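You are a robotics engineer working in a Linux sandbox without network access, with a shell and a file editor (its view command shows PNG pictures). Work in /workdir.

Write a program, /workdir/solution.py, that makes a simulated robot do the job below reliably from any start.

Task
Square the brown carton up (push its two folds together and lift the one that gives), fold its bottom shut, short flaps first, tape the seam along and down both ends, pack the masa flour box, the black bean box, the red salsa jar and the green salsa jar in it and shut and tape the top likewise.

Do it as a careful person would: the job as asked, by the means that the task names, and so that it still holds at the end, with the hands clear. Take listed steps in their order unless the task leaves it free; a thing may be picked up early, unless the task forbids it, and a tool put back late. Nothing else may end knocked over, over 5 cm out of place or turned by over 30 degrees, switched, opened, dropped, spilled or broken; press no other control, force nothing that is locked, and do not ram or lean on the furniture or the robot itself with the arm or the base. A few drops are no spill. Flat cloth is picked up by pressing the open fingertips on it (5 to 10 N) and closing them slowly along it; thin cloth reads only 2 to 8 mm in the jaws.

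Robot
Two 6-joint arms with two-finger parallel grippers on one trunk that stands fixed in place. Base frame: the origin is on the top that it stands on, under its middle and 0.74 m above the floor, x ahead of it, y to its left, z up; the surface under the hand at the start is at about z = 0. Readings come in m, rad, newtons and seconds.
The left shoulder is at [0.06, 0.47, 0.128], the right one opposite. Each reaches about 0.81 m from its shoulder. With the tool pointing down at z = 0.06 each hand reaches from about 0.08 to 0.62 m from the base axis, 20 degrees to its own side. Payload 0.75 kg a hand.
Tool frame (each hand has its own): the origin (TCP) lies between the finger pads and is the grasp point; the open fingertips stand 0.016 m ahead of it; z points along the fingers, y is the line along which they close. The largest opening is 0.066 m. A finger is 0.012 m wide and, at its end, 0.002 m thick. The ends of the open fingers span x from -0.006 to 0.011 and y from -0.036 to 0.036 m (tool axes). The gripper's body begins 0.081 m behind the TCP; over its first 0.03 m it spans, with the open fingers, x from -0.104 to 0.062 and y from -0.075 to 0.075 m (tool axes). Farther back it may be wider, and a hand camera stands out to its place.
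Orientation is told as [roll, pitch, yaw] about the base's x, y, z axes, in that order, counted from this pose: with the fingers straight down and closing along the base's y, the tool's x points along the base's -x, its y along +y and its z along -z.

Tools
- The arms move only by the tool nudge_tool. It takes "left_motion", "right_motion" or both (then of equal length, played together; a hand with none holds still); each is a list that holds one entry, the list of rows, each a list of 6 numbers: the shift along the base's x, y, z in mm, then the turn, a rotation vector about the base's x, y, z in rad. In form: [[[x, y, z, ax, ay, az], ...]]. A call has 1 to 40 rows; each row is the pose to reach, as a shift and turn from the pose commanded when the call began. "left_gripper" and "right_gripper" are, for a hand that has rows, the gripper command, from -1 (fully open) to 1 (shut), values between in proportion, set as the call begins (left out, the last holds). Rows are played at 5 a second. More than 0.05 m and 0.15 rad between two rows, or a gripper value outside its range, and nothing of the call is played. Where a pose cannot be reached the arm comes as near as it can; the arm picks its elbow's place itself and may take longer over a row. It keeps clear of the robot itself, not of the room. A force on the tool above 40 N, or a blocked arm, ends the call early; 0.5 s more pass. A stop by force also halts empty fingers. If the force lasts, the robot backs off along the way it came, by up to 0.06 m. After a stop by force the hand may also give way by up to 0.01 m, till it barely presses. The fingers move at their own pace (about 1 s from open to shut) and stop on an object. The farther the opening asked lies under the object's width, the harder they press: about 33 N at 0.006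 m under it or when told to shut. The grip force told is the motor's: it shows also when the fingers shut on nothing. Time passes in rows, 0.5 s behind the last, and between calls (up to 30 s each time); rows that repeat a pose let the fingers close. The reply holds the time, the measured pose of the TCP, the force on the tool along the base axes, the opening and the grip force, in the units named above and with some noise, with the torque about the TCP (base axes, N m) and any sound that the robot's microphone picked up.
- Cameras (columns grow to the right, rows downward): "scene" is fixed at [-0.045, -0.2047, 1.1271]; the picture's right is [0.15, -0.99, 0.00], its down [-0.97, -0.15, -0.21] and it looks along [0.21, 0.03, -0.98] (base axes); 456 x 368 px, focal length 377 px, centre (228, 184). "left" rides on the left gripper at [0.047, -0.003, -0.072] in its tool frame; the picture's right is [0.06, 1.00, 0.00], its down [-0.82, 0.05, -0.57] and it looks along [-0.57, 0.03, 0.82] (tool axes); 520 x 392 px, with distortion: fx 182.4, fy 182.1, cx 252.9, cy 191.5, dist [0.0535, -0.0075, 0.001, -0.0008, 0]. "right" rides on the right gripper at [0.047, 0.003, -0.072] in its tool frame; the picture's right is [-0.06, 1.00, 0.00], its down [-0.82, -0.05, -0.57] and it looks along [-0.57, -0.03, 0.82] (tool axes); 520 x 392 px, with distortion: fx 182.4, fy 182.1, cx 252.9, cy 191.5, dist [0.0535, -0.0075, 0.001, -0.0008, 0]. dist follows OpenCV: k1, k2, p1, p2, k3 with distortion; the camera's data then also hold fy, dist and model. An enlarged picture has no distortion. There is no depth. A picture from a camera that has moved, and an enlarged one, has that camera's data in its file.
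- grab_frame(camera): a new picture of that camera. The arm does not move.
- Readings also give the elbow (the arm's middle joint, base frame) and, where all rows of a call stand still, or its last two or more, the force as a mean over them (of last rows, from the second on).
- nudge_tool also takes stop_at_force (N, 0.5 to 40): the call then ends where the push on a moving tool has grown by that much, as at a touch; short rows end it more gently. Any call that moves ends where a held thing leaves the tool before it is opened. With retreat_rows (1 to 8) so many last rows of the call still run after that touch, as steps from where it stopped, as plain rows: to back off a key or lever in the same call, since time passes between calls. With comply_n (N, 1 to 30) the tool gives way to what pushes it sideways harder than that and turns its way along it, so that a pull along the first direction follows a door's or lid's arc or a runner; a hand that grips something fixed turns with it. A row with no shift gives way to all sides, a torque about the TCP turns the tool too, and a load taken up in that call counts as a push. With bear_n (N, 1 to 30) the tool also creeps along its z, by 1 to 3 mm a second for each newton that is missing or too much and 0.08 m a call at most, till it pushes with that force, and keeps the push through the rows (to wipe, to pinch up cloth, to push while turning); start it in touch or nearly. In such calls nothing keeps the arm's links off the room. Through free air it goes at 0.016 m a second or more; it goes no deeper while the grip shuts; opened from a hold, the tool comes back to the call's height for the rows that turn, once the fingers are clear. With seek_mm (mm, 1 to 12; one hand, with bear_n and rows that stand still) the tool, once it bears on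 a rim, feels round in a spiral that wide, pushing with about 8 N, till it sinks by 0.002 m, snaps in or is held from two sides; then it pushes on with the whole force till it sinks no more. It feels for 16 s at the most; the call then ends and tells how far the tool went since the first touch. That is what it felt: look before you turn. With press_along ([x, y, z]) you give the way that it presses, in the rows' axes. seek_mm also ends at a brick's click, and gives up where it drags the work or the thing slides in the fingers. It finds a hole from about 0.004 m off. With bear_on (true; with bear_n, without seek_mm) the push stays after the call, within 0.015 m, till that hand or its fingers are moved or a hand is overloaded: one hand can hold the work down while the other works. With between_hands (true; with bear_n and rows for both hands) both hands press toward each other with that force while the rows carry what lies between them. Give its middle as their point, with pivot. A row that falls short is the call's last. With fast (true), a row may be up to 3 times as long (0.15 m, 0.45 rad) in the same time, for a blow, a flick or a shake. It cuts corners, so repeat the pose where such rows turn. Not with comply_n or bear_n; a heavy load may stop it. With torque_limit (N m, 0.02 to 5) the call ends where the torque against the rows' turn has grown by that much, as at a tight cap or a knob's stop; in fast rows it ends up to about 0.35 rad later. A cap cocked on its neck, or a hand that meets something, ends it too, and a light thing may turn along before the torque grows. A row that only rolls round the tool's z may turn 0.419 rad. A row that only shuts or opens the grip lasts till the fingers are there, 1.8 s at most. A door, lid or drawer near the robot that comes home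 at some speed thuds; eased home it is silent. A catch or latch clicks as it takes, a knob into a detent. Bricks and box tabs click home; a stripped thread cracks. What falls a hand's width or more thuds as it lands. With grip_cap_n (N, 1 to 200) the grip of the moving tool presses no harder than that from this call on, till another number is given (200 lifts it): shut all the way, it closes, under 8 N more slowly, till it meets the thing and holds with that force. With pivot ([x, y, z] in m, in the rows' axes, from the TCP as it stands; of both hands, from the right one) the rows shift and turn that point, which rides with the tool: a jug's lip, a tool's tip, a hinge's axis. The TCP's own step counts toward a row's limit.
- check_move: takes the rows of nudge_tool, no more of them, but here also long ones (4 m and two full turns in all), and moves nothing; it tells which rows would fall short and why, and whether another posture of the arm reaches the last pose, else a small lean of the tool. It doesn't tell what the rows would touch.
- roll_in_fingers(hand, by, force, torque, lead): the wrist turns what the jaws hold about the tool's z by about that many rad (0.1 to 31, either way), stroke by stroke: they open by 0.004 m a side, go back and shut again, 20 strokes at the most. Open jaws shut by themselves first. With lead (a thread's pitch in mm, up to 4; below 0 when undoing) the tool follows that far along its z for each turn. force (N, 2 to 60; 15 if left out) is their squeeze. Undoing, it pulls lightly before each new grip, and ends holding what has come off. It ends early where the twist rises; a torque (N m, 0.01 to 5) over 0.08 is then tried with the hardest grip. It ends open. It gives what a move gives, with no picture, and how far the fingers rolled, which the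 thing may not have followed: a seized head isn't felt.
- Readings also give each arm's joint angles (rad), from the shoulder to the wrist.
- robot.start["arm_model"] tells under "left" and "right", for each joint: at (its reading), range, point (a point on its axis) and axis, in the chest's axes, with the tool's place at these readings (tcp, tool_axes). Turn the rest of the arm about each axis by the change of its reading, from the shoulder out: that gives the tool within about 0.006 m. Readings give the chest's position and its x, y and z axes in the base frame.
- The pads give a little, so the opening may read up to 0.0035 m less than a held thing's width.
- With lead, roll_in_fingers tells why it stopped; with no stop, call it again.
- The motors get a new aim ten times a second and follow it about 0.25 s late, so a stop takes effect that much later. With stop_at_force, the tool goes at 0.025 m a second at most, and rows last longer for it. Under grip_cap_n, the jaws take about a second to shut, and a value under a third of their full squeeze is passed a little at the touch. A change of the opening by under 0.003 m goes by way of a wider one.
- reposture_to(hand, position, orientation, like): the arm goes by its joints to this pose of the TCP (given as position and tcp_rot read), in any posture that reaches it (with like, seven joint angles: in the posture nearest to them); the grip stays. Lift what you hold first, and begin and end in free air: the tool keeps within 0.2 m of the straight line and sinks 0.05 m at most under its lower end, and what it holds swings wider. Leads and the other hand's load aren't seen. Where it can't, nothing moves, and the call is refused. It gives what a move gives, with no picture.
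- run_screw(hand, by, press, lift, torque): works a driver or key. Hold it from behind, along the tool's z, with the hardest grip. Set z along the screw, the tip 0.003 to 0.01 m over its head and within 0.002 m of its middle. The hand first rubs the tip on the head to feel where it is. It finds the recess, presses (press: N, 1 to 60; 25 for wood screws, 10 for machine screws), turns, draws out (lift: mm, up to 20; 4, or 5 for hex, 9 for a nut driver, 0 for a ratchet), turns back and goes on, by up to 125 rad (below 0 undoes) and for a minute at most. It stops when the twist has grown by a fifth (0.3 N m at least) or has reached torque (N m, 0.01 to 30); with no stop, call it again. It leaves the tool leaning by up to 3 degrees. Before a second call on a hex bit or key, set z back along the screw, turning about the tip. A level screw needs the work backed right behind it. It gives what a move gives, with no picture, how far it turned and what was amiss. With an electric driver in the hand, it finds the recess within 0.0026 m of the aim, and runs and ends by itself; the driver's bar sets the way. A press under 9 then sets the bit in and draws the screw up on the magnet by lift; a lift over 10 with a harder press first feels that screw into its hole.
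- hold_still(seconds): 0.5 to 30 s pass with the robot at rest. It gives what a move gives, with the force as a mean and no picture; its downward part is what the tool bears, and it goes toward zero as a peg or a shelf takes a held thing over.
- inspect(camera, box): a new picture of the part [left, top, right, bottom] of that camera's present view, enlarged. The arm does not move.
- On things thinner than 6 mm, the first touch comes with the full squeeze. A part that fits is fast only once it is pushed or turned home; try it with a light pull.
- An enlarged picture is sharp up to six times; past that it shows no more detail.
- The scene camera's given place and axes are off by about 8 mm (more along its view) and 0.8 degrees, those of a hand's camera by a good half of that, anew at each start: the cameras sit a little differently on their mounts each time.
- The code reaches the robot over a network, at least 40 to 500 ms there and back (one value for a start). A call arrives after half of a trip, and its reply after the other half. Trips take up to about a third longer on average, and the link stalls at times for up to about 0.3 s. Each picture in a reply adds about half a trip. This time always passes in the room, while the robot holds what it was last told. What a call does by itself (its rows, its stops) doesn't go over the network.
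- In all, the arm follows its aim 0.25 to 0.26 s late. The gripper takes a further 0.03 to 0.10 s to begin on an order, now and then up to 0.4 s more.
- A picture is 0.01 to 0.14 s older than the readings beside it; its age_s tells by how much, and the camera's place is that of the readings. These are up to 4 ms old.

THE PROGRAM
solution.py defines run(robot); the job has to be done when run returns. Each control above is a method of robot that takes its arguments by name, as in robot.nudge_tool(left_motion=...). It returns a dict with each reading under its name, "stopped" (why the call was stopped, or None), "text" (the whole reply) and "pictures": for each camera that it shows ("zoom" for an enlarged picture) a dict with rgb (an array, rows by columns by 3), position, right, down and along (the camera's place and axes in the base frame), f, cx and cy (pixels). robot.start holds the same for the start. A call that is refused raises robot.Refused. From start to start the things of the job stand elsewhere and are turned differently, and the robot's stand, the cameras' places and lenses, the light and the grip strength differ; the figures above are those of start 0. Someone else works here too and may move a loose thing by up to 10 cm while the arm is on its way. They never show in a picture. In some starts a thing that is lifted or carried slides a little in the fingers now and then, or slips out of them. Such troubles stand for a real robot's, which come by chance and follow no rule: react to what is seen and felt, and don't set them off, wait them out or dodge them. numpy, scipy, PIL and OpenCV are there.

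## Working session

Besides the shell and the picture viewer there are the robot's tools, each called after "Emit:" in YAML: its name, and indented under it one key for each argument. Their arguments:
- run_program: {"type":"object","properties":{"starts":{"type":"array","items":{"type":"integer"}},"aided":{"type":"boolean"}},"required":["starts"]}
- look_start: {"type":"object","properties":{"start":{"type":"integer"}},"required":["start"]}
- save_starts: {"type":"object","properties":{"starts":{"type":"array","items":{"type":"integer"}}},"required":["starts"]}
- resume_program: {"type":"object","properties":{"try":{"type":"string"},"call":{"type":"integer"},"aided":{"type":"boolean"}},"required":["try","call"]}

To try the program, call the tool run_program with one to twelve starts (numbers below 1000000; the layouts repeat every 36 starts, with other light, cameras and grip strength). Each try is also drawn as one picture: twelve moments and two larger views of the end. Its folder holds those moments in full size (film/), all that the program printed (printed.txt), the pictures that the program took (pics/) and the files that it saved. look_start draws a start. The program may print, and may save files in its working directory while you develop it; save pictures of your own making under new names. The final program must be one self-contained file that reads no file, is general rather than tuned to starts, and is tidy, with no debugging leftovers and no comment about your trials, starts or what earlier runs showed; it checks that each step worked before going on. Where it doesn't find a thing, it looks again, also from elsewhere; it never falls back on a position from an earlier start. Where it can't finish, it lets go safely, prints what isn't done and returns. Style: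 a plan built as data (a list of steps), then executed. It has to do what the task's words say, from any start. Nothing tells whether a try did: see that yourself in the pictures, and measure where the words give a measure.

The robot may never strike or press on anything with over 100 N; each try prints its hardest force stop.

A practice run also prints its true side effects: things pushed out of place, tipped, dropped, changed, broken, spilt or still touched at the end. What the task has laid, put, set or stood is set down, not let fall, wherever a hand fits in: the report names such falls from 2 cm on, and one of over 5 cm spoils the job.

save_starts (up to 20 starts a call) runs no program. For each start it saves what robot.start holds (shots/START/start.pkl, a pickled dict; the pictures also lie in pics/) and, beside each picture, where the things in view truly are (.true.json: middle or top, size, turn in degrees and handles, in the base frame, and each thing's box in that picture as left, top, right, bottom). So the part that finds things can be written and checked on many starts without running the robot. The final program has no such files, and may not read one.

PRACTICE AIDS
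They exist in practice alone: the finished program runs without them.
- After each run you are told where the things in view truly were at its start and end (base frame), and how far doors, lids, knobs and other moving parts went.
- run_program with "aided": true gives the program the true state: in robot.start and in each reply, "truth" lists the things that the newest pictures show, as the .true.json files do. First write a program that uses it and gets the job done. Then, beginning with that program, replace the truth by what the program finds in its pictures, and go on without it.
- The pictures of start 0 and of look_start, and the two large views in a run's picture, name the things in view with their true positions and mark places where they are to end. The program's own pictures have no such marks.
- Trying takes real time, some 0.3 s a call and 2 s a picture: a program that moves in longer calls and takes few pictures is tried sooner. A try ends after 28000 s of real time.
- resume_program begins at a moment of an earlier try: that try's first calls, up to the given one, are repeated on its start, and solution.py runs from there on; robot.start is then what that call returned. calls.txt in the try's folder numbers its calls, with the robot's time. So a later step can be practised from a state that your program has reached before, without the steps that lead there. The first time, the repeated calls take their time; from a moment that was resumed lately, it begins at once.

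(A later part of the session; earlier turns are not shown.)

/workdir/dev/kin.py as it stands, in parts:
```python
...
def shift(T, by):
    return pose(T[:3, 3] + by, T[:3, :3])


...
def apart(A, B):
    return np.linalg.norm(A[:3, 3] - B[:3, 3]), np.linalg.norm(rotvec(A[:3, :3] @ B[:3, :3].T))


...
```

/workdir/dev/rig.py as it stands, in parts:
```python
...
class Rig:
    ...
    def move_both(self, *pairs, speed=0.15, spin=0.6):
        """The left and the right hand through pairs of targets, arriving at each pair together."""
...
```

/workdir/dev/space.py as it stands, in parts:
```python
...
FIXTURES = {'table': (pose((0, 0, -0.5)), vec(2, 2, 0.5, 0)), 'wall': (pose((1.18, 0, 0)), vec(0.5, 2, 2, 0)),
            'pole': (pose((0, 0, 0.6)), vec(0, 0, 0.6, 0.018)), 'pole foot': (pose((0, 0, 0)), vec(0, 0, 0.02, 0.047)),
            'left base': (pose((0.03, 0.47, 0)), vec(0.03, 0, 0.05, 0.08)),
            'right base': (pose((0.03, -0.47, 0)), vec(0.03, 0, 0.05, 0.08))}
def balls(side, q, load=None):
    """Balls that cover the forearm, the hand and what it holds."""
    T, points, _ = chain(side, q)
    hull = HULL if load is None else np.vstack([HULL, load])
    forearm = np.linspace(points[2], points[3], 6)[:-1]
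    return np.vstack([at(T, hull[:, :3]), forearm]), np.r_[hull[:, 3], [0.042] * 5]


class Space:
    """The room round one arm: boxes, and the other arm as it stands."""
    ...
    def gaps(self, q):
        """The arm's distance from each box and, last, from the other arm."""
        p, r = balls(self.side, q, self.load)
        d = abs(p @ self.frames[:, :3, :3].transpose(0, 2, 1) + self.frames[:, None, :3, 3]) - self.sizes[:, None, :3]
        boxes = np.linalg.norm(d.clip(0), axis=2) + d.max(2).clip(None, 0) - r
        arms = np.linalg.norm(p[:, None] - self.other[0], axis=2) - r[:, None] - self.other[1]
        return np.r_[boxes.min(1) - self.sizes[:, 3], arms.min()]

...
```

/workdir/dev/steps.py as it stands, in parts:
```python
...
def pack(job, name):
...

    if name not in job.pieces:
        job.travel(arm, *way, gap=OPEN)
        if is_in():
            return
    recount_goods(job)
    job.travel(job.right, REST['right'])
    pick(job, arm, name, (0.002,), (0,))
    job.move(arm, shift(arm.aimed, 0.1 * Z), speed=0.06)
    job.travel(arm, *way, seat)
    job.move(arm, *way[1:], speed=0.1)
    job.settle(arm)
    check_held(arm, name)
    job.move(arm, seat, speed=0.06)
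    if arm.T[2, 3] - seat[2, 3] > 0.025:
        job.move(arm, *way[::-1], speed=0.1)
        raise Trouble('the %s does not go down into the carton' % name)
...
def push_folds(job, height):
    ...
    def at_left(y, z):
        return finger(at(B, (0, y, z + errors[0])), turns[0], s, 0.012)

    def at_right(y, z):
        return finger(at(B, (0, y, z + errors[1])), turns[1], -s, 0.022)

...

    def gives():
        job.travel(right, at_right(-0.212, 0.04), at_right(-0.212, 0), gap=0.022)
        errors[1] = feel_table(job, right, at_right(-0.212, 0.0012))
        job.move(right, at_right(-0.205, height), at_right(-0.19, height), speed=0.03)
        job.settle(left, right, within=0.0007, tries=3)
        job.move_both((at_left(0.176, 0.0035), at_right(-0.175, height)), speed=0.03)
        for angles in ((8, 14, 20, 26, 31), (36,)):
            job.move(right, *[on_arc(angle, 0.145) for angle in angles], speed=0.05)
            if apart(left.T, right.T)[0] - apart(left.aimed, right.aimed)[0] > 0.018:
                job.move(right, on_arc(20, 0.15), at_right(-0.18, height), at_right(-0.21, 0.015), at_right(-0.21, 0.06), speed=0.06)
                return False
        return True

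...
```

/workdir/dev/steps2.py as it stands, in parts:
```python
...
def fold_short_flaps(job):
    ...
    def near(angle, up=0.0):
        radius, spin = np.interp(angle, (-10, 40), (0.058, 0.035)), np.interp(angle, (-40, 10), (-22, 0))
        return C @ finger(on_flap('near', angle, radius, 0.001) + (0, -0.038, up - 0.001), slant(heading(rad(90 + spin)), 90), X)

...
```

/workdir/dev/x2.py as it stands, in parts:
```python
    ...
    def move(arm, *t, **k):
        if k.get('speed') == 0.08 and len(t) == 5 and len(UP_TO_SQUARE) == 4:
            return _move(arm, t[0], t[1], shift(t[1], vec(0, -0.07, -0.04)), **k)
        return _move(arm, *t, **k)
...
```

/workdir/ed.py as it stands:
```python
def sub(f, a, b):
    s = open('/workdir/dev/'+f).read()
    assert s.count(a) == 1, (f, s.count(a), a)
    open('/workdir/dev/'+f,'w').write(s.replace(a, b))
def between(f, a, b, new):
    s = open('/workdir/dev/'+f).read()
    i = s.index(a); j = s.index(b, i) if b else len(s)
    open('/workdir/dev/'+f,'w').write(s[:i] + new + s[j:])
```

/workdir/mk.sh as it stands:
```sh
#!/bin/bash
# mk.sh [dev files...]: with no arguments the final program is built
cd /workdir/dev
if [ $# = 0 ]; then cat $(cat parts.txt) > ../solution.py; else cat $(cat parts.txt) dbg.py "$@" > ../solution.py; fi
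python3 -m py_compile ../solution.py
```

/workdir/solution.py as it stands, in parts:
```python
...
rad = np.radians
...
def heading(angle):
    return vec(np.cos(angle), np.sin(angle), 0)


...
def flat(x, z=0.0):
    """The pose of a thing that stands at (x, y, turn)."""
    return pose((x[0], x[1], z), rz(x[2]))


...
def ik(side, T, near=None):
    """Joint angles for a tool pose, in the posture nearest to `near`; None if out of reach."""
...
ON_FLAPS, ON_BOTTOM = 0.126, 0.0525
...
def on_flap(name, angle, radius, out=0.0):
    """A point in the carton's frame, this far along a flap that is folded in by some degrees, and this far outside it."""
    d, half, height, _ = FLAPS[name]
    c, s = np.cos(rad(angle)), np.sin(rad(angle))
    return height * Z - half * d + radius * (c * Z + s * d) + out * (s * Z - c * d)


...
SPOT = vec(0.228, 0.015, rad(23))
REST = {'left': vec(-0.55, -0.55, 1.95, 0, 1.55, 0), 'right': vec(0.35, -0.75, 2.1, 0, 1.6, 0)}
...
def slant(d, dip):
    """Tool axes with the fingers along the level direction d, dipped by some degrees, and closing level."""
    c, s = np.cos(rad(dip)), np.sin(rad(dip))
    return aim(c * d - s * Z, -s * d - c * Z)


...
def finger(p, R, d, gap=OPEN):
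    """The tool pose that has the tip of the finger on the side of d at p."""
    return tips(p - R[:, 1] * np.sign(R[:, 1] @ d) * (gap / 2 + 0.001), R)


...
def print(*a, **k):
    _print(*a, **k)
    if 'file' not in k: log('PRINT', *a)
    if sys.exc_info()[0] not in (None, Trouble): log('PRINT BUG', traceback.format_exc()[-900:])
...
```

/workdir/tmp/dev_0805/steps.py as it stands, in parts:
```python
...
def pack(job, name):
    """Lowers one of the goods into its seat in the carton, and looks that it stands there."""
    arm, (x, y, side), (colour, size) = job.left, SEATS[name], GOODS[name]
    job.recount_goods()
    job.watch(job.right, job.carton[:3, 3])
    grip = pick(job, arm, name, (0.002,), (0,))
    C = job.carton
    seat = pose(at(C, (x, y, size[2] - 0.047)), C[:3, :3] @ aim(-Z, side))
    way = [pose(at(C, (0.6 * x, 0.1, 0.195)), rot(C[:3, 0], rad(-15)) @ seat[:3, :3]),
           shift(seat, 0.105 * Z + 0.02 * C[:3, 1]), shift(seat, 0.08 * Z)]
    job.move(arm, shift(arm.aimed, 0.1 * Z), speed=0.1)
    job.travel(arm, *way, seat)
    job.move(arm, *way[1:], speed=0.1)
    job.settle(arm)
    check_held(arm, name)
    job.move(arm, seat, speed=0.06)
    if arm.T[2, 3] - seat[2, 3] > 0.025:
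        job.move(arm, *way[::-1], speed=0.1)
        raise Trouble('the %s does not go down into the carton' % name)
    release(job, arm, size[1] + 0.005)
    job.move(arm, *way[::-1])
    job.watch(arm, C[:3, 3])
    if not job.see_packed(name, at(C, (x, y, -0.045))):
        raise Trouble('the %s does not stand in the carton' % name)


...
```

```bash
cd /workdir && cat dev/see.py; cat dev/dbg.py | head -120; cat dev/go.py; cat dev/x2.py
```

```text
def ramp(x, middle, width):
    return np.clip((x - middle) / width + 0.5, 0, 1)


# Colours, told by the logarithms of red over green (u) and of green over blue (v), counted from the table's.
COLOURS = {
    'card': lambda u, v: ramp(u + 0.5 * v, 0.145, 0.09) * ramp(u - 0.4 * v, 0.02, 0.04) * ramp(v - 0.4 * u, -0.02, 0.05),
    'yellow': lambda u, v: ramp(v, 0.36, 0.2) * ramp(0.5 * v - u, 0, 0.05) * ramp(u, -0.1, 0.06),
    'gold': lambda u, v: ramp(v, 0.22, 0.12) * ramp(0.5 * v - u, 0, 0.05) * ramp(u, -0.07, 0.06),
    'blue': lambda u, v: ramp(-u - v, 0.48, 0.2),
    'red': lambda u, v: ramp(u - v, 0.2, 0.15) * ramp(u, 0.3, 0.1),
    'green': lambda u, v: ramp(-u, 0.12, 0.08) * ramp(v, 0.2, 0.12),
    'red or orange': lambda u, v: ramp(u, 0.29, 0.08),
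}


def tint(rgb):
    return -np.diff(np.log(rgb + np.float32(3)), axis=-1)


def table_tint(camera):
    """The table's colour, as this camera renders it."""
    grid = np.stack(np.meshgrid(np.arange(0, 0.6, 0.01), np.arange(-0.5, 0.7, 0.01), [0]), -1).reshape(-1, 3)
    px = camera.project(grid).round().astype(int)
    px = px[((px >= 0) & (px < camera.rgb.shape[1::-1])).all(1)]
    rgb = camera.rgb[px[:, 1], px[:, 0]]
    return np.median(tint(rgb[(rgb.min(1) > 70) & (rgb.max(1) < 235)]), 0)


class View(Camera):
    """A picture with its colours set against the table's."""

    def __init__(self, pic, table):
        super().__init__(pic)
        rgb = cv2.GaussianBlur(self.rgb.astype(np.float32), (0, 0), 0.8)
        self.light, self.glare = rgb.max(2), ramp(rgb[..., 1], 244, 16)
        plain = tint(rgb[(rgb.min(2) > 50) & (self.light < 235)][::7])
        for reach in (0.06, 0.04):
            near = plain[np.linalg.norm(plain - table, axis=1) < reach]
            table = np.median(near, 0) if len(near) > 1500 else table
        self.tint = (tint(rgb) - table + self.glare[..., None] * vec(0.06, 0.12)).astype(np.float32)
        self.free = np.ones_like(self.light)

    def hide(self, points, radii):
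        """Notes that the table cannot be seen behind these balls."""
        for px, r in zip(self.project(points), self.K[0, 0] * radii / at(inv(self.T), points)[:, 2]):
            cv2.circle(self.free, tuple(px.round().astype(int).tolist()), int(r), 0.0, -1)

    def evidence(self, colour):
        """1 where the colour is, -1 where the table shows, and little where something else may hide either."""
        share = COLOURS[colour](*self.tint.transpose(2, 0, 1)) * ramp(self.light, 22, 12)
        off = np.linalg.norm(self.tint, axis=2)
        table = np.maximum(ramp(-off, -0.2, 0.1) * ramp(self.light, 115, 40), ramp(-off, -0.09, 0.04) * ramp(self.light, 50, 20))
        found = share - (1 - share) * (0.12 + 0.88 * table * self.free * (1 - 0.7 * self.glare))
        # A lid that mirrors the light is as white as the table.
        if colour == 'gold':
            found[(cv2.dilate(self.rgb.min(2), np.ones((7, 7))) > 215) & (found < 0)] = 0
        return found

    def outline(self, pieces):
        """1 inside the picture of some convex pieces, each given by its corners."""
        mask = np.zeros(self.rgb.shape[:2], np.float32)
        ahead = ((pieces - self.T[:3, 3]) @ self.T[:3, 2]).min(1) > 0.01
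        for px in (self.project(pieces[ahead]).clip(-4000, 4000) * 16).round().astype(np.int32):
            cv2.fillConvexPoly(mask, cv2.convexHull(px), 1.0, cv2.LINE_8, 4)
        return mask


class Sight:
    """The evidence for one colour in several views, to which shapes are fitted. A shape turns numbers into convex pieces."""

    def __init__(self, views, colour, lookalikes=()):
        self.views, self.maps = views, [view.evidence(colour) for view in views]
        for view, m in zip(views, self.maps):
            for pieces in lookalikes:
                m[(cv2.dilate(view.outline(pieces), np.ones((7, 7))) > 0) & (m > -0.12)] = -0.05

    def score(self, pieces):
        return sum(float(m.ravel() @ view.outline(pieces).ravel()) for view, m in zip(self.views, self.maps))

    def fit(self, shape, start, steps, doubt=0.0):
        """The numbers for which the shape covers the colour best; `doubt` is the cost of straying from the start."""
        start, steps = np.array(start, float), np.array(steps, float)
        x, edge = np.zeros(len(start)), np.sqrt(max(self.score(shape(start)), 400))
        for size in (1.0, -0.5, 0.2):
            simplex = x + size * np.eye(len(x) + 1, len(x), -1)
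            x = minimize(lambda x: edge * np.sum(doubt * x * x) - self.score(shape(start + x * steps)), x, method='Nelder-Mead',
                         options=dict(initial_simplex=simplex, xatol=0.04, fatol=1e9, maxfev=50 * len(x), adaptive=True)).x
        return start + x * steps

    def search(self, shape, height, size, turns):
        """The likeliest places (x, y, turn) on the table for a shape whose top has this height and about this width."""
        grid = np.stack(np.meshgrid(np.arange(-0.06, 0.62, 0.005), np.arange(-0.62, 0.82, 0.005), [height]), -1)[:, :, 0]
        total = 0
        for view, m in zip(self.views, self.maps):
            px = view.project(grid).astype(np.float32)
            total = total + cv2.remap(m, px[..., 0], px[..., 1], cv2.INTER_NEAREST) * ((grid - view.T[:3, 3]) @ view.T[:3, 2] > 0.02)
        total = cv2.GaussianBlur(total.astype(np.float32), (0, 0), size / 0.02)
        found = []
        for _ in range(4):
            p = grid[np.unravel_index(total.argmax(), total.shape)]
            total[np.linalg.norm(grid - p, axis=2) < 0.7 * size] = -9
            starts = sorted((vec(p[0], p[1], turn) for turn in turns), key=lambda x: -self.score(shape(x)))
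            found += [self.fit(shape, x, (size / 5, size / 5, 0.2)) for x in starts[:2] if self.score(shape(x)) > 0]
        return sorted(found, key=lambda x: -self.score(shape(x)))

    def match(self, pieces):
        """From 0 to 1, how well a shape agrees with the views: no table inside it, and none of its colour round it."""
        good = bad = area = 0
        for view, m in zip(self.views, self.maps):
            inside = view.outline(pieces)
            width = int(0.12 * np.sqrt(inside.sum())) * 2 + 5
            rim = cv2.dilate(inside, np.ones((width, width))) - cv2.dilate(inside, np.ones((3, 3)))
            good += (m.clip(0) * inside).sum()
            bad += ((-m - 0.12).clip(0) * inside).sum() + (m.clip(0) * rim).sum()
            area = max(area, inside[m != 0].sum())
        return max(0.0, 1 - bad / (good + 1)) * min(1.0, good / (0.4 * area + 50))


class JarSight(Sight):
    """The evidence for a jar, whose pieces are its body and its lid. Its label is as pale as the table."""

    def __init__(self, views, salsa, lookalikes):
        super().__init__(views, salsa, lookalikes)
        self.lid = Sight(views, 'gold', lookalikes)
        self.lid.maps = [m.clip(-0.2) for m in self.lid.maps]
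        self.maps = [np.maximum(*pair) for pair in zip(self.maps, self.lid.maps)]

    def score(self, pieces):
        return super().score(pieces) + self.lid.score(pieces[1:])


import sys, pickle, os, time, signal, traceback, glob
np.set_printoptions(precision=4, suppress=True, linewidth=170)


def watchdog(wall=2400, cpu=900):
    def bark(*a):
        raise SystemExit('watchdog')
    signal.signal(signal.SIGALRM, bark); signal.alarm(wall)
    signal.signal(signal.SIGPROF, bark); signal.setitimer(signal.ITIMER_PROF, cpu)
watchdog()

TRUTH, COUNT, CLOCK = {}, [0], [0.0]
LOGF = open('log.txt', 'w')
def log(*a):
    print('[%d %.0fs]' % (COUNT[0], CLOCK[0]), *a, file=LOGF, flush=True)
_print = print
def print(*a, **k):
    _print(*a, **k)
    if 'file' not in k: log('PRINT', *a)
    if sys.exc_info()[0] not in (None, Trouble): log('PRINT BUG', traceback.format_exc()[-900:])
def mm(v): return np.round(np.asarray(v) * 1000, 1).tolist()

_call = Rig.call
def _logged(self, name, **args):
    COUNT[0] += 1
    r = _call(self, name, **args)
    CLOCK[0] = r.get('clock', CLOCK[0])
    for t in r.get('truth') or []:
        TRUTH[t['name'].replace('brown carton ', '')] = dict(t, n=COUNT[0])
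    odd = [l for l in r.get('text', '').split('\n') if not l.startswith(('left_', 'right_', 'chest', 'clock')) and 'joints allow' not in l and 'stops so far' not in l]
    if name in ('nudge_tool', 'reposture_to'):
        who = [a for a in self.arms.values() if a.side + '_motion' in args or args.get('hand') == a.side]
        site = [f.name for f in traceback.extract_stack()[:-1] if f.name not in ('_logged', '_checked', 'play', 'wrapped', 'perform', 'run', '<module>')][-3:]
        log('   ', '/'.join(site), *['%s %s err %s F %s gap %.1f' % (a.side[0].upper(), np.round(a.T[:3, 3], 3).tolist(), mm(a.T[:3, 3] - a.aimed[:3, 3]), a.force.tolist(), a.gap * 1000) for a in who], *(['!!', odd] if odd and name == 'nudge_tool' else []))
    return r
Rig.call = _logged

def flatten(o):
    if isinstance(o, Arm): return ('@arm', o.side)
    if type(o).__module__ == Rig.__module__ and hasattr(o, '__dict__') and not callable(o):
        return ('@obj', type(o).__name__, {k: flatten(v) for k, v in o.__dict__.items()})
    if isinstance(o, dict): return {k: flatten(v) for k, v in o.items()}
    if isinstance(o, list): return [flatten(v) for v in o]
    return o

def inflate(o, rig):
    if isinstance(o, tuple) and o and isinstance(o[0], str):
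        if o[0] == '@arm': return rig.arms[o[1]]
        if o[0] == '@obj':
            x = globals()[o[1]].__new__(globals()[o[1]]); x.__dict__.update(inflate(o[2], rig)); return x
    if isinstance(o, dict): return {k: inflate(v, rig) for k, v in o.items()}
    if isinstance(o, list): return [inflate(v, rig) for v in o]
    return o

def save(rig, stage):
    d = dict(arms={s: a.__dict__ for s, a in rig.arms.items()}, n=COUNT[0], truth=TRUTH, stage=stage,
             rig=flatten({k: v for k, v in rig.__dict__.items() if k not in ('robot', 'arms', 'left', 'right')}))
    pickle.dump(d, open('ck%d.pkl' % COUNT[0], 'wb'))

def restore(robot, run, n):
    d = pickle.load(open(glob.glob('/workdir/runs/%s*/ck%d.pkl' % (run, n))[0], 'rb'))
    rig = Job.__new__(Job); rig.robot = robot; rig.arms = {}
    for s in SIDES:
        rig.arms[s] = Arm.__new__(Arm); rig.arms[s].__dict__.update(d['arms'][s])
    rig.left, rig.right = rig.arms['left'], rig.arms['right']
    rig.__dict__.update(inflate(d['rig'], rig)); COUNT[0] = d['n']
    TRUTH.update(d['truth'])
    for o, ks in [(rig, 'gun_seen felt gun_dropped')] + [(a, 'holds took') for a in rig.arms.values()]:
        for k in ks.split(): o.__dict__.setdefault(k, None)
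    if rig.gun_home is None: rig.gun_home = rig.places.get('gun')
    return rig, d['stage']

_play = Rig.play
def _checked(self, joints, gaps=None):
    for a, js in joints.items():
        sp = self.space(a)
        o = self.other(a)
        worst = np.full(len(sp.names) + 1, 9.0)
        for i, q in enumerate(js):
            if o in joints: sp.other = balls(o.side, joints[o][min(i, len(joints[o]) - 1)], o.load)
            g = sp.gaps(q)
            if os.environ.get('WHO') and g[(sp.names + ['arm']).index(os.environ['WHO'])] < -0.008 if os.environ.get('WHO') in sp.names + ['arm'] else False:
                p, r = balls(a.side, q, a.load); k = os.environ['WHO']
                if k == 'arm':
                    d = np.linalg.norm(p[:, None] - sp.other[0], axis=2) - r[:, None] - sp.other[1]; _print(a.side, i, np.unravel_index(d.argmin(), d.shape), mm(d.min()))
                else:
                    T, size = self.boxes[k]; d = abs(at(inv(T), p)) - size[:3]; d = np.linalg.norm(d.clip(0), axis=1) + d.max(1).clip(None, 0) - r - size[3]; _print(a.side, i, d.argmin(), mm(d.min()), mm(p[d.argmin()]), mm(at(inv(T), p[d.argmin()])))
            worst = np.minimum(worst, g)
        bad = {n: round(w * 1000) for n, w in zip(sp.names + ['arm'], worst) if w < (0.004 if n != 'table' else -0.004) and n != 'carton'}
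        jump = np.abs(np.diff([a.goal] + list(js), axis=0)).max()
        if jump > 0.45: bad['JUMP'] = round(jump, 2)
        names = [f.name for f in traceback.extract_stack()]
        if {'pick', 'carry'} & set(names): bad = {n: w for n, w in bad.items() if w > -10 and n != 'table' and w < 0}
        if 'square_up' in names: bad.pop('table', 0)
        if {'raise_gun', 'put_gun_back'} & set(names): bad = {n: w for n, w in bad.items() if n not in ('gun', 'handle', 'table')}
        if bad.get('arm', -99) > -10: del bad['arm']
        if bad: log('   ~~', '/'.join([f.name for f in traceback.extract_stack()[:-1] if f.name not in ('wrapped', 'perform', 'run', '<module>')][-3:]), a.side, bad)
    names = {f.name for f in traceback.extract_stack()}
    if not TRACE & names or 'travel' in names:
        return _play(self, joints, gaps)
    n, heard = max(len(j) for j in joints.values()), ''
    for i in range(0, n, SPLIT[0]):
        try:
            _play(self, {a: list(j[i:i + SPLIT[0]]) or [j[-1]] for a, j in joints.items()}, gaps)
        finally:
            heard += self.heard; self.look('scene', corners(vec(0.23, 0, 0.1), 0.2))
            log('TRACE', np.round(carton_truth() * (1000, 1000, 1000, 1), 1).tolist() if 'left wall' in TRUTH else '', angles())
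    self.heard = heard
TRACE, SPLIT = set(), [999]
Rig.play = _checked

def fresh(k): return TRUTH.get(k, {}).get('n', -99) > COUNT[0] - 4
def angles():
    return ' '.join('%s=%.0f' % (k.replace(' flap', '').replace(' bottom', 'B').replace(' top', 'T').replace(' wall', 'W'), t['now']) for k, t in sorted(TRUTH.items()) if 'now' in t and fresh(k) and abs(t['now']) > 1.5)
def gun_truth():
    g = TRUTH['red tape gun']; c = np.array(g['centre']); R = rz(np.radians(g['yaw']))
    return pose(vec(c[0], c[1], 0.03) + R @ vec(0.141, -0.055, 0), R)
def carton_truth():


def run(robot):
    dev_run(robot, attempts=6)


def run(robot):
    global PAST_SQUARE, UP_TO_SQUARE
    job, _ = restore(robot, '087_start42', 130)
    full = PAST_SQUARE, UP_TO_SQUARE
    slide_to_middle(job)
    job.note_tube((*at(flat(job.blank), 0.075 * Y)[:2], job.blank[2], 0.03))
    save(job, 3)
    PAST_SQUARE, UP_TO_SQUARE = ((45, 0.153), (70, 0.146), (80, 0.145)), UP_TO_SQUARE[:4]
    _move = job.move
    def move(arm, *t, **k):
        if k.get('speed') == 0.08 and len(t) == 5 and len(UP_TO_SQUARE) == 4:
            return _move(arm, t[0], t[1], shift(t[1], vec(0, -0.07, -0.04)), **k)
        return _move(arm, *t, **k)
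    job.move = move
    for h in (0.0105, 0.012, 0.009):
        push_folds(job, h); size_up(job)
        if job.tube[3] > AJAR: break
    del job.move
    PAST_SQUARE, UP_TO_SQUARE = full
    save(job, 3)
    TRACE.update({'push_folds'}); SPLIT[0] = 5
    square_up(job)
```

```bash
cd /workdir && cat > tmp/p.py <<'E'
import sys; sys.path.insert(0,'/workdir')
from ed import *
sub('steps.py', "job.move(arm, shift(arm.aimed, 0.1 * Z), speed=0.06)", "job.move(arm, shift(arm.aimed, 0.1 * Z), speed=0.1)")
E
python3 tmp/p.py
grep -n "push_folds\|gives\|PRINT" runs/097_start113/log.txt | grep -v feel_table | cut -c1-260 | head -40
```

```text
116:[137 237s]     square_up/push_folds/travel L [0.215, 0.266, 0.058] err [-2.6, 0.6, 0.7] F [1.2, -2.0, 4.0] gap 12.0
126:[147 248s]     square_up/push_folds/move L [0.219, 0.26, 0.02] err [1.8, -0.5, 1.0] F [-1.9, 1.9, 3.7] gap 12.2
127:[148 251s]     push_folds/gives/travel R [0.217, -0.147, 0.059] err [-0.2, 0.2, -1.3] F [0.2, 1.7, 4.1] gap 21.9
136:[157 261s]     push_folds/gives/move R [0.219, -0.124, 0.03] err [1.2, 1.3, 0.3] F [-1.4, -6.3, 0.6] gap 21.6
137:[158 262s]     push_folds/gives/settle L [0.214, 0.261, 0.018] err [-3.0, 0.8, -1.1] F [1.0, -0.7, 2.6] gap 12.2 R [0.218, -0.126, 0.031] err [0.4, -0.6, 0.5] F [4.1, 5.7, -1.8] gap 21.6
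138:[159 262s]     push_folds/gives/settle L [0.219, 0.261, 0.02] err [1.9, 0.6, 1.1] F [-0.7, 0.9, -4.8] gap 12.2 R [0.217, -0.125, 0.031] err [-0.1, 0.5, 0.9] F [-2.7, -5.8, 0.2] gap 21.6
139:[160 263s]     push_folds/gives/settle L [0.217, 0.26, 0.019] err [-0.3, 0.3, -0.4] F [1.8, -0.1, 3.1] gap 12.2 R [0.217, -0.124, 0.03] err [-0.6, 0.9, 0.1] F [-3.9, -3.6, 0.1] gap 21.6
140:[161 265s]     push_folds/gives/move_both L [0.217, 0.25, 0.017] err [-0.5, 4.3, -1.5] F [-7.5, 21.5, 13.8] gap 12.7 R [0.218, -0.116, 0.028] err [0.8, -6.2, -1.9] F [-5.3, -17.6, 6.5] gap 22.7
141:[162 267s]     push_folds/gives/move R [0.224, -0.102, 0.09] err [7.2, -12.2, -7.5] F [-0.8, -13.5, -4.1] gap 23.3
142:[163 268s]     push_folds/gives/move R [0.226, -0.095, 0.103] err [9.1, -12.7, -5.2] F [0.4, -18.1, 0.1] gap 23.5
143:[164 272s]     square_up/push_folds/move R [0.233, -0.073, 0.132] err [15.5, -112.3, -9.3] F [2.5, 1.0, 4.1] gap 22.0 !! ['stopped in row 12 (left hand): the force on the tool passed its limit at 48 N (the readings are from after the stop); the commanded p
144:[164 272s] PRINT Could not square the carton up and stand it on its top: a move ended early (stopped in row 12 (left hand): the force on the tool passed its limit at 48 N (the readings are from after the stop); the commanded pose is now the measured one).
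156:[179 295s]     square_up/push_folds/travel L [0.223, 0.26, 0.056] err [-1.2, -0.2, -1.1] F [1.4, -2.2, 3.7] gap 12.2
165:[188 304s]     square_up/push_folds/move L [0.225, 0.255, 0.02] err [0.6, -0.2, 0.6] F [-3.7, 3.7, 2.8] gap 12.3
166:[189 305s]     square_up/push_folds/move L [0.226, 0.244, 0.02] err [1.2, -0.0, 0.4] F [-4.0, 4.7, 4.4] gap 12.4
167:[190 308s]     square_up/push_folds/travel R [0.234, -0.14, 0.085] err [0.6, -0.3, -0.8] F [0.8, 1.0, 2.4] gap 65.8
168:[191 310s]     square_up/push_folds/move R [0.234, -0.115, 0.044] err [1.4, 0.0, 1.0] F [-2.3, -4.8, 2.0] gap 65.8
169:[192 316s]     square_up/push_folds/grip R [0.236, -0.115, 0.044] err [3.6, 0.2, 1.1] F [-2.3, -7.0, 1.9] gap 27.0
170:[193 322s]     square_up/push_folds/move R [0.238, 0.033, 0.162] err [8.7, -2.0, 19.9] F [-5.1, -19.9, 12.7] gap 23.7
171:[194 324s]     square_up/push_folds/move L [0.223, 0.302, 0.088] err [-0.3, -1.3, -0.9] F [-0.6, -1.5, -5.1] gap 12.5
172:[195 327s]     square_up/push_folds/travel L [0.253, 0.351, 0.269] err [-0.7, 0.4, -0.6] F [-2.9, 2.8, -5.1] gap 12.5
173:[196 330s]     square_up/push_folds/move R [0.23, 0.089, 0.121] err [2.1, 2.4, 13.9] F [-3.2, -11.1, 6.7] gap 22.4
174:[197 333s]     square_up/push_folds/move R [0.232, -0.091, 0.17] err [-0.1, 1.0, 0.3] F [3.5, 6.1, 1.0] gap 22.4
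```

```bash
cd /workdir && for s in 27 108 109 110 111 113 115 116 117 118 119 121; do echo "== $s"; grep "gives/move" runs/097_start$s/log.txt | grep -v feel_table | sed -n 2,4p | cut -c1-250; done
```

```text
== 27
[183 302s]     push_folds/gives/move_both L [0.223, 0.245, 0.018] err [0.3, 3.4, -1.1] F [-4.6, 13.1, 7.1] gap 12.7 R [0.221, -0.118, 0.029] err [1.0, -3.6, -2.0] F [-5.3, -14.8, 4.6] gap 23.5
[184 305s]     push_folds/gives/move R [0.225, -0.103, 0.094] err [5.7, -9.9, -5.5] F [0.6, -11.8, -4.2] gap 24.3
[185 306s]     push_folds/gives/move R [0.226, -0.095, 0.106] err [5.7, -9.0, -3.5] F [0.6, -11.7, -3.9] gap 24.3
== 108
[188 346s]     push_folds/gives/move_both L [0.22, 0.246, 0.018] err [2.2, 3.0, -1.0] F [-3.5, 10.0, 6.7] gap 12.0 R [0.218, -0.117, 0.028] err [0.2, -4.0, -1.2] F [-2.6, -11.4, 1.6] gap 22.1
[189 349s]     push_folds/gives/move R [0.224, -0.104, 0.091] err [6.5, -12.1, -6.0] F [0.4, -14.2, -4.5] gap 23.8
[190 351s]     push_folds/gives/move R [0.223, -0.094, 0.103] err [5.9, -9.4, -4.2] F [0.8, -9.7, -3.9] gap 23.0
== 109
[172 263s]     push_folds/gives/move_both L [0.232, 0.244, 0.019] err [2.5, 2.8, 0.6] F [-5.1, 8.9, 6.2] gap 12.4 R [0.21, -0.12, 0.027] err [-1.7, -5.0, -1.8] F [-3.2, -10.6, 1.7] gap 23.2
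[173 266s]     push_folds/gives/move R [0.214, -0.101, 0.094] err [1.5, -7.2, -2.7] F [-0.7, -8.4, -4.6] gap 23.9
[174 267s]     push_folds/gives/move R [0.217, -0.096, 0.104] err [3.3, -8.6, -3.3] F [-0.8, -10.8, -3.6] gap 24.0
== 110
[175 294s]     push_folds/gives/move_both L [0.213, 0.249, 0.017] err [0.5, 4.1, -1.7] F [-8.6, 13.6, 9.9] gap 12.5 R [0.219, -0.115, 0.026] err [0.3, -4.4, -3.8] F [-2.3, -12.1, 1.7] gap 23.2
[176 297s]     push_folds/gives/move R [0.224, -0.102, 0.09] err [5.7, -11.8, -7.4] F [1.4, -14.6, -4.7] gap 23.9
[177 298s]     push_folds/gives/move R [0.224, -0.093, 0.104] err [6.1, -9.9, -4.4] F [0.4, -13.7, -3.7] gap 23.8
== 111
[186 310s]     push_folds/gives/move_both L [0.224, 0.245, 0.018] err [0.9, 2.6, -1.1] F [-3.9, 5.8, 3.8] gap 12.8 R [0.211, -0.116, 0.026] err [-1.1, -2.7, -2.1] F [-2.1, -9.2, 2.4] gap 21.8
[187 313s]     push_folds/gives/move R [0.216, -0.104, 0.09] err [3.7, -11.6, -6.4] F [-0.8, -14.0, -4.1] gap 22.9
[188 314s]     push_folds/gives/move R [0.217, -0.096, 0.101] err [4.3, -10.0, -5.4] F [-1.4, -13.6, -2.9] gap 22.8
== 113
[161 265s]     push_folds/gives/move_both L [0.217, 0.25, 0.017] err [-0.5, 4.3, -1.5] F [-7.5, 21.5, 13.8] gap 12.7 R [0.218, -0.116, 0.028] err [0.8, -6.2, -1.9] F [-5.3, -17.6, 6.5] gap 22.7
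[162 267s]     push_folds/gives/move R [0.224, -0.102, 0.09] err [7.2, -12.2, -7.5] F [-0.8, -13.5, -4.1] gap 23.3
[163 268s]     push_folds/gives/move R [0.226, -0.095, 0.103] err [9.1, -12.7, -5.2] F [0.4, -18.1, 0.1] gap 23.5
== 115
[184 285s]     push_folds/gives/move_both L [0.217, 0.245, 0.017] err [0.3, 3.1, -1.6] F [-6.0, 11.3, 5.8] gap 12.8 R [0.217, -0.118, 0.03] err [1.2, -3.3, -1.0] F [-2.6, -10.6, 1.2] gap 22.3
[185 288s]     push_folds/gives/move R [0.222, -0.105, 0.093] err [6.9, -11.4, -5.9] F [-0.1, -13.4, -4.4] gap 23.3
[186 289s]     push_folds/gives/move R [0.222, -0.095, 0.106] err [6.8, -8.6, -3.3] F [1.4, -11.3, -4.0] gap 23.0
== 116
[198 324s]     push_folds/gives/move_both L [0.223, 0.244, 0.02] err [1.1, 2.7, 0.1] F [-5.3, 12.4, 8.2] gap 12.6 R [0.221, -0.12, 0.03] err [1.9, -5.3, -0.8] F [-4.0, -13.5, 4.0] gap 22.4
[199 326s]     push_folds/gives/move R [0.224, -0.103, 0.096] err [5.2, -8.6, -2.7] F [0.3, -8.8, -4.1] gap 22.6
[200 327s]     push_folds/gives/move R [0.226, -0.097, 0.105] err [6.5, -10.5, -3.6] F [0.9, -10.5, -4.8] gap 23.0
== 117
[177 264s]     push_folds/gives/move_both L [0.235, 0.247, 0.018] err [0.5, 3.0, -0.8] F [-5.6, 11.0, 4.7] gap 12.9 R [0.205, -0.116, 0.028] err [1.6, -4.8, -2.1] F [-3.8, -13.5, 3.9] gap 23.3
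[178 267s]     push_folds/gives/move R [0.21, -0.099, 0.093] err [5.0, -8.4, -4.4] F [-0.5, -12.4, -5.4] gap 23.9
[179 268s]     push_folds/gives/move R [0.211, -0.093, 0.104] err [5.2, -9.5, -4.5] F [-1.0, -17.5, -1.8] gap 24.3
== 118
[216 316s]     push_folds/gives/move_both L [0.227, 0.242, 0.019] err [1.3, 3.0, 0.3] F [-4.4, 12.2, 7.5] gap 12.7 R [0.219, -0.12, 0.028] err [1.4, -3.1, -1.2] F [-5.4, -12.6, 4.7] gap 22.5
[217 319s]     push_folds/gives/move R [0.221, -0.103, 0.094] err [3.5, -6.7, -3.1] F [0.8, -6.8, -5.8] gap 22.7
[218 320s]     push_folds/gives/move R [0.222, -0.098, 0.104] err [4.6, -8.8, -3.9] F [0.6, -8.2, -3.7] gap 22.9
== 119
[213 366s]     push_folds/gives/move_both L [0.217, 0.243, 0.018] err [0.0, 2.3, -0.7] F [-3.0, 9.5, 3.3] gap 11.9 R [0.221, -0.119, 0.028] err [2.7, -4.0, -1.5] F [-4.0, -12.9, 2.4] gap 22.7
[214 369s]     push_folds/gives/move R [0.226, -0.107, 0.09] err [8.3, -11.8, -7.3] F [0.7, -14.8, -4.2] gap 23.9
[215 370s]     push_folds/gives/move R [0.225, -0.096, 0.104] err [7.1, -8.7, -3.5] F [1.2, -8.4, -5.0] gap 23.4
== 121
[161 283s]     push_folds/gives/move_both L [0.22, 0.248, 0.018] err [-0.3, 4.5, -1.6] F [-4.6, 12.8, 5.1] gap 12.8 R [0.219, -0.117, 0.03] err [1.0, -5.0, -1.6] F [-4.2, -13.4, 4.3] gap 22.6
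[162 286s]     push_folds/gives/move R [0.223, -0.101, 0.093] err [5.3, -9.9, -6.4] F [1.0, -11.1, -5.1] gap 23.3
[163 287s]     push_folds/gives/move R [0.225, -0.095, 0.105] err [7.0, -10.8, -4.5] F [0.2, -14.0, -3.7] gap 23.4
```

```bash
cd /workdir && sed -n 120,215p dev/dbg.py; grep -n "fold_short\|PRINT\|carton" runs/097_start27/log.txt | tail -42 | head -24 | cut -c1-270
```

```text
def carton_truth():
    g = lambda k: np.array(TRUTH[k]['centre'])
    u = g('left wall') - g('right wall')
    return vec(*((g('left wall') + g('right wall')) / 2), np.degrees(wrap(2 * bearing(u)) / 2))

_match = Sight.match
MATCH = []
def _m(self, pieces):
    v = _match(self, pieces); MATCH.append(round(float(v), 2)); return v
Sight.match = _m

def spy(name, say):
    inner = getattr(Job, name)
    def wrapped(job, *a, **k):
        del MATCH[:]; t0 = time.process_time(); out = 'raised'
        try:
            out = inner(job, *a, **k)
            return out
        finally:
            try: text = say(job, *a)
            except Exception as e: text = '(%s)' % type(e).__name__
            log('SEE', name, out, MATCH, 'cpu %.1f' % (time.process_time() - t0), text)
    setattr(Job, name, wrapped)
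def good_text(job, names):
    out = []
    for n in names:
        x = ground(job.places[n]); t = TRUTH.get(n)
        out.append('%s %s' % (n[:5], np.round(x, 3).tolist()) + (' err %s %.1f' % (mm(x[:2] - t['centre'][:2]), 0 if n in JARS else np.degrees(wrap(2 * (x[2] - rad(t['yaw']))) / 2)) if t else ''))
    return '; '.join(out)
def gun_text(job, *a):
    G = job.places['gun']; s = str(np.round(ground(G), 3).tolist())
    if 'red tape gun' in TRUTH:
        E = inv(gun_truth()) @ G; s += ' err at grip %s %.1f' % (mm(at(E, GUN_GRIP[:3, 3]) - GUN_GRIP[:3, 3]), np.degrees(bearing(E[:, 0])))
    return s
def carton_text(job, *a):
    x = ground(job.carton); s = '%s %.1f flaps %s' % (mm(x[:2]), np.degrees(x[2]), [round(v) for v in job.flaps.values()])
    if 'left wall' in TRUTH: s += ' TRUE %s %s' % (np.round(carton_truth() * (1000, 1000, 1000, 1), 1).tolist(), angles())
    return s
def blank_text(job, *a):
    s = str(np.round(job.blank, 3).tolist())
    if 'back wall' in TRUTH:
        w = TRUTH['back wall']; ax = -np.array(w['axis']); s += ' TRUE %s' % np.round(vec(*(np.array(w['centre']) + 0.075 * np.cross(Z, ax))[:2], bearing(ax)), 3).tolist()
    return s
def grip_text(job, *a):
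    H = job.gun_grip; s = 'grip %s alpha %.1f' % (mm(H[:3, 3]), np.degrees(np.arctan2(-H[2, 2], H[0, 2]))) + ' twist %.1f' % np.degrees(job.gun_seen[3])
    if fresh('red tape gun'):
        g = TRUTH['red tape gun']; T = inv(job.right.T @ inv(H))
        s += ' TRUE handle (-234, 37, 0)~%s centre (-141, 55, 0)~%s' % (mm(at(T, g['handles'][0])), mm(at(T, g['centre'])))
    return s
spy('find_goods', lambda job, *a: good_text(job, [n for n in GOODS if n in job.places]))
spy('see_good', lambda job, arm, n: good_text(job, [n]))
spy('see_packed', lambda job, n, foot: n + (' true off %s tilt %s' % (mm(TRUTH[n]['centre'] - foot - GOODS[n][1][2] / 2 * Z), TRUTH[n].get('tilt')) if n in TRUTH else ''))
spy('find_gun', gun_text); spy('see_gun', gun_text); spy('see_gun_grip', grip_text)
spy('find_blank', blank_text); spy('still_there', blank_text)
spy('find_tube', lambda job, *a: '%s %s' % (np.round(job.tube, 3), angles()))
spy('see_carton', carton_text)
spy('find_fallen', lambda job, v, n: '%s TRUE %s' % (np.round(job.fallen, 3), TRUTH.get(n, {}).get('centre')))
_dab = dab
def dab(job, p, normal, lean):
    n = COUNT[0]; r = _dab(job, p, normal, lean); log('DAB', 'top' if normal[2] else 'wall', r, COUNT[0] - n, mm(job.felt)); return r
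for _, steps in PLAN:
    for i, st in enumerate(steps):
        if st[0].__name__ == 'see_carton': steps[i] = (Job.see_carton,)

_back_off = back_off
def back_off(job):
    try:
        n = COUNT[0]
        for name, kw in [('inspect', dict(camera='scene', box=[110, 110, 330, 290])), ('grab_frame', dict(camera='left')), ('grab_frame', dict(camera='right'))]:
            r = job.call(name, **kw)
            from PIL import Image
            Image.fromarray(list(r['pictures'].values())[0]['rgb']).save('fail%d_%s.png' % (n, kw['camera']))
        log('FAILSTATE', *['%s %s F %s' % (a.side, mm(a.T[:3, 3]), a.force.tolist()) for a in job.arms.values()], np.round(carton_truth() * (1000, 1000, 1000, 1), 1).tolist() if 'left wall' in TRUTH and 'right wall' in TRUTH else '', angles())
    except Exception as e:
        log('hook', repr(e))
    _back_off(job)

_perform = perform
def dev_run(robot, resume=None, until=None, attempts=2):
    global ATTEMPTS
    ATTEMPTS = attempts
    for t in robot.start.get('truth') or []:
        TRUTH[t['name'].replace('brown carton ', '')] = t
    job, first = restore(robot, *resume) if resume else (Job(robot), 0)
    for i, stage in list(enumerate(PLAN))[first:until]:
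        what = stage.what
        save(job, i); log('STAGE', i, what, 'cpu %.0f' % time.process_time(), 'squeeze', job.right.squeeze)
        if not _perform(job, stage):
            print('Not done:', what, COUNT[0]); return job
    save(job, i + 1); log('END'); _print('ok', COUNT[0], CLOCK[0])
    return job
438:[453 896s]     carton_views/watch/travel R [0.181, -0.149, 0.312] err [1.0, -0.4, -1.2] F [0.7, 5.6, 4.4] gap 65.8
439:[456 896s] SEE see_carton None [0.92] cpu 1.3 [234.4, 22.7] 20.4 flaps [-18, -14, -41, -38] TRUE [226.5, 23.0, 52.0, 19.7] backB=90 backT=-40 backW=91 frontB=90 frontT=-41 leftT=-18 leftW=89 rightB=90 rightT=-17 rightW=89
450:[465 913s] PRINT Could not pack the masa flour box: a move ended early (stopped in row 9 (left hand): the held thing left the tool; the commanded pose is now the measured one).
536:[551 1054s]     carton_views/watch/travel R [0.177, -0.143, 0.314] err [-1.7, 1.0, 0.2] F [-1.3, -6.0, -3.8] gap 65.8
537:[552 1055s]     carton_views/watch/travel L [0.171, 0.183, 0.314] err [-1.4, 0.1, 0.7] F [3.0, -4.3, 4.4] gap 65.9
538:[555 1055s] SEE see_carton None [0.92] cpu 1.0 [234.1, 22.7] 20.3 flaps [-18, -15, -42, -38] TRUE [226.5, 22.5, 52.0, 20.0] backB=90 backT=-40 backW=91 frontB=90 frontT=-41 leftB=90 leftT=-18 leftW=89 rightB=90 rightT=-17 rightW=89
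539:[556 1059s]     fold_short_flaps/travel_both/travel R [0.071, -0.061, 0.201] err [-1.4, -0.3, -0.6] F [-0.2, -8.0, -2.9] gap 65.8
540:[557 1061s]     fold_short_flaps/travel_both/travel L [0.338, 0.074, 0.199] err [2.4, 2.8, -0.4] F [-6.0, 6.9, -3.3] gap 65.9
541:[558 1062s]     dev_run/fold_short_flaps/settle L [0.335, 0.07, 0.199] err [-0.5, -1.3, -0.3] F [-4.2, 7.2, -4.3] gap 65.9 R [0.074, -0.06, 0.202] err [1.3, 0.3, -0.3] F [0.0, -3.6, -0.3] gap 65.8
542:[559 1064s]     dev_run/fold_short_flaps/move_both L [0.333, 0.069, 0.159] err [-2.9, -2.1, -0.7] F [1.0, -1.0, 2.4] gap 65.9 R [0.076, -0.059, 0.169] err [0.6, 0.5, 12.9] F [-2.2, -1.6, 19.5] gap 65.3
543:[559 1064s] PRINT Could not shut the top: a finger came down on a short flap.
551:[569 1078s]     carton_views/watch/travel L [0.171, 0.184, 0.314] err [-1.8, 1.5, 1.0] F [0.0, 5.0, -4.2] gap 65.9
552:[570 1081s]     carton_views/watch/travel R [0.178, -0.144, 0.315] err [-0.2, 0.4, 1.1] F [-0.7, -3.6, -4.2] gap 65.9
553:[573 1081s] SEE see_carton None [0.91] cpu 1.0 [234.7, 22.3] 20.1 flaps [-18, -15, -41, -38] TRUE [226.5, 23.0, 52.0, 19.7] backB=90 backT=-40 backW=91 frontB=90 frontT=-41 leftT=-18 leftW=89 rightB=90 rightT=-17 rightW=89
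554:[574 1085s]     fold_short_flaps/travel_both/travel R [0.072, -0.059, 0.205] err [-1.2, 0.9, 2.9] F [0.4, -8.7, -3.2] gap 65.9
555:[575 1087s]     fold_short_flaps/travel_both/travel L [0.339, 0.072, 0.201] err [2.5, 1.1, 0.8] F [-5.4, 7.2, -2.6] gap 65.9
556:[576 1088s]     dev_run/fold_short_flaps/settle L [0.336, 0.071, 0.198] err [-0.5, 0.5, -1.8] F [1.2, 0.2, 2.9] gap 65.9 R [0.074, -0.06, 0.204] err [1.5, 0.6, 1.8] F [0.2, 9.7, 2.5] gap 65.9
557:[577 1089s]     dev_run/fold_short_flaps/settle L [0.336, 0.07, 0.201] err [-0.1, -0.9, 0.8] F [-2.4, 5.2, -1.9] gap 65.9 R [0.073, -0.062, 0.199] err [0.6, -2.2, -3.1] F [0.3, -4.4, -0.4] gap 65.9
558:[578 1091s]     dev_run/fold_short_flaps/move_both L [0.333, 0.069, 0.16] err [-2.7, -1.7, 0.3] F [0.3, 0.7, 2.1] gap 65.9 R [0.076, -0.06, 0.156] err [0.1, -1.0, -0.2] F [-1.2, 1.5, 5.3] gap 65.7
559:[579 1098s]     dev_run/fold_short_flaps/move_both L [0.225, 0.055, 0.106] err [0.4, -0.9, 3.7] F [1.7, 0.1, 5.5] gap 65.9 R [0.147, -0.047, 0.112] err [-1.6, -1.3, 6.8] F [-2.8, -2.6, 15.3] gap 65.1
560:[580 1099s]     dev_run/fold_short_flaps/move R [0.107, -0.063, 0.177] err [0.7, -1.9, 0.4] F [0.8, -0.5, -3.7] gap 65.8
561:[581 1100s]     dev_run/fold_short_flaps/move L [0.225, 0.055, 0.099] err [0.8, -0.9, 6.7] F [-0.2, 2.5, 9.2] gap 65.9
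572:[592 1143s]     carton_views/watch/travel L [0.174, 0.184, 0.314] err [-0.4, -0.4, 1.9] F [-0.8, 0.0, -3.2] gap 66.2
573:[593 1145s]     carton_views/watch/travel R [0.181, -0.144, 0.313] err [0.0, -0.4, 0.6] F [1.1, -0.5, -4.2] gap 65.8
```

```bash
cd /workdir && cat dev/space.py | head -50; ./mk.sh; cat > tmp/g.py <<'E'
import sys; sys.path.insert(0,'/workdir')
from solution import *
for dx in (0,-0.01):
  for dy in (0,0.012):
   for dyaw in (-4,0,4):
    C = flat(SPOT + (dx,dy,rad(dyaw)), ON_BOTTOM)
    out=[]
    for r0, sp0 in ((0.058,-22),(0.064,-22),(0.068,-22),(0.068,-30)):
        def near(angle, up=0.0):
            radius, spin = np.interp(angle, (-45,-27,-10, 40), (r0,0.058,0.058, 0.035)), np.interp(angle, (-40, 10), (sp0, 0))
            return C @ finger(on_flap('near', angle, radius, 0.001) + (0, -0.038, up - 0.001), slant(heading(rad(90 + spin)), 90), X)
        s = Space('right', dict(FIXTURES), balls('left', REST['left'], None), None)
        g = np.min([s.gaps(ik('right', T)) for T in (near(-50,.05), near(-45), near(-27))],0)
        out.append('%s %.1f' % ((s.names+['arm'])[g.argmin()], g.min()*1000))
    print(dx,dy,dyaw,out)
E
python3 tmp/g.py
```

```text
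# ---- Keeping clear ----

# Balls that cover the hand (tool axes: x, y, z, radius), and boxes round the fixtures (middle; half sizes and rounding).
HULL = np.array([(3, 34, 11, 8), (3, -34, 11, 8), (3, 0, 11, 8), (0, 39, -12, 17), (0, -39, -12, 17), (-2, 40, -45, 28),
                 (-2, -40, -45, 28), (0, 56, -85, 27), (0, -56, -85, 27), (0, 0, -85, 27), (45, 0, -81, 22),
                 (-88, 0, -117, 32), (-50, 0, -115, 22), (-9, 0, -125, 35), (0, 0, -165, 36), (0, 0, -200, 42)]) / 1000
FIXTURES = {'table': (pose((0, 0, -0.5)), vec(2, 2, 0.5, 0)), 'wall': (pose((1.18, 0, 0)), vec(0.5, 2, 2, 0)),
            'pole': (pose((0, 0, 0.6)), vec(0, 0, 0.6, 0.018)), 'pole foot': (pose((0, 0, 0)), vec(0, 0, 0.02, 0.047)),
            'left base': (pose((0.03, 0.47, 0)), vec(0.03, 0, 0.05, 0.08)),
            'right base': (pose((0.03, -0.47, 0)), vec(0.03, 0, 0.05, 0.08))}


def balls(side, q, load=None):
    """Balls that cover the forearm, the hand and what it holds."""
    T, points, _ = chain(side, q)
    hull = HULL if load is None else np.vstack([HULL, load])
    forearm = np.linspace(points[2], points[3], 6)[:-1]
    return np.vstack([at(T, hull[:, :3]), forearm]), np.r_[hull[:, 3], [0.042] * 5]


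class Space:
    """The room round one arm: boxes, and the other arm as it stands."""

    def __init__(self, side, boxes, other, load=None):
        self.side, self.other, self.load, self.names = side, other, load, list(boxes)
        self.frames = np.array([inv(T) for T, _ in boxes.values()])
        self.sizes = np.array([size for _, size in boxes.values()])

    def gaps(self, q):
        """The arm's distance from each box and, last, from the other arm."""
        p, r = balls(self.side, q, self.load)
        d = abs(p @ self.frames[:, :3, :3].transpose(0, 2, 1) + self.frames[:, None, :3, 3]) - self.sizes[:, None, :3]
        boxes = np.linalg.norm(d.clip(0), axis=2) + d.max(2).clip(None, 0) - r
        arms = np.linalg.norm(p[:, None] - self.other[0], axis=2) - r[:, None] - self.other[1]
        return np.r_[boxes.min(1) - self.sizes[:, 3], arms.min()]

    def route(self, start, goal, room=0.02):
        """Corners of a free way through joint space; near its ends it may be as tight as they are."""
        ends = [(q, self.gaps(q) - 0.002) for q in (start, goal)]

        def free(a, b):
            n = int(np.abs(b - a).max() / 0.04) + 2
            for t in (np.arange(n) * 0.618 + 0.5) % 1:
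                q = a + (b - a) * t
                need = np.min([g + 0.03 * np.abs(q - e).max() for e, g in ends], 0).clip(None, room)
                if (self.gaps(q) < need).any():
                    return False
            return True
0 0 -4 ['pole 16.7', 'pole 17.4', 'pole 15.5', 'pole 5.9']
0 0 0 ['pole 20.2', 'pole 15.7', 'pole 12.8', 'pole 21.8']
0 0 4 ['pole 19.7', 'pole 15.6', 'pole 12.9', 'pole 25.6']
0 0.012 -4 ['pole 4.9', 'pole 5.5', 'pole 6.1', 'pole -5.9']
0 0.012 0 ['pole 20.8', 'pole 18.7', 'pole 15.6', 'pole 10.0']
0 0.012 4 ['pole 20.9', 'pole 16.5', 'pole 13.6', 'pole 25.9']
-0.01 0 -4 ['pole 13.7', 'pole 9.2', 'pole 6.1', 'pole 5.5']
-0.01 0 0 ['pole 10.4', 'pole 5.9', 'pole 2.9', 'pole 16.4']
-0.01 0 4 ['pole 9.7', 'pole 5.6', 'pole 2.9', 'pole 15.6']
-0.01 0.012 -4 ['pole 3.5', 'pole 4.7', 'pole 4.9', 'pole -6.5']
-0.01 0.012 0 ['pole 13.9', 'pole 9.3', 'pole 6.2', 'pole 8.7']
-0.01 0.012 4 ['pole 11.1', 'pole 6.7', 'pole 3.8', 'pole 17.2']
```

```bash
cd /workdir && cat > tmp/p.py <<'E'
import sys; sys.path.insert(0,'/workdir')
from ed import *
sub('steps.py', """    def gives():
""", """    def strain():
        return apart(left.T, right.T)[0] - apart(left.aimed, right.aimed)[0]

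    def gives():
""")
sub('steps.py', """        job.move_both((at_left(0.176, 0.0035), at_right(-0.175, height)), speed=0.03)
""", """        job.move_both((at_left(0.18, 0.0035), at_right(-0.175, height)), speed=0.03)
        job.move(left, at_left(0.18 - np.clip(0.0072 - strain(), 0, 0.005), 0.0035), speed=0.03)
""")
sub('steps.py', "            if apart(left.T, right.T)[0] - apart(left.aimed, right.aimed)[0] > 0.018:", "            if strain() > 0.018:")
sub('steps2.py', "        radius, spin = np.interp(angle, (-10, 40), (0.058, 0.035)), np.interp(angle, (-40, 10), (-22, 0))",
 "        radius, spin = np.interp(angle, (-45, -27, -10, 40), (0.065, 0.058, 0.058, 0.035)), np.interp(angle, (-40, 10), (-22, 0))")
E
python3 tmp/p.py && ./mk.sh && timeout 300 python3 dry.py 0 | tail -5; ./mk.sh go.py
```

```text
0 calls 508 time 1291 
[0, 59, 73, 147, 287, 302, 412, 511, 525, 671, 685, 721, 781, 813, 852, 898, 951, 1024, 1123, 1136, 1271, 1285]
```

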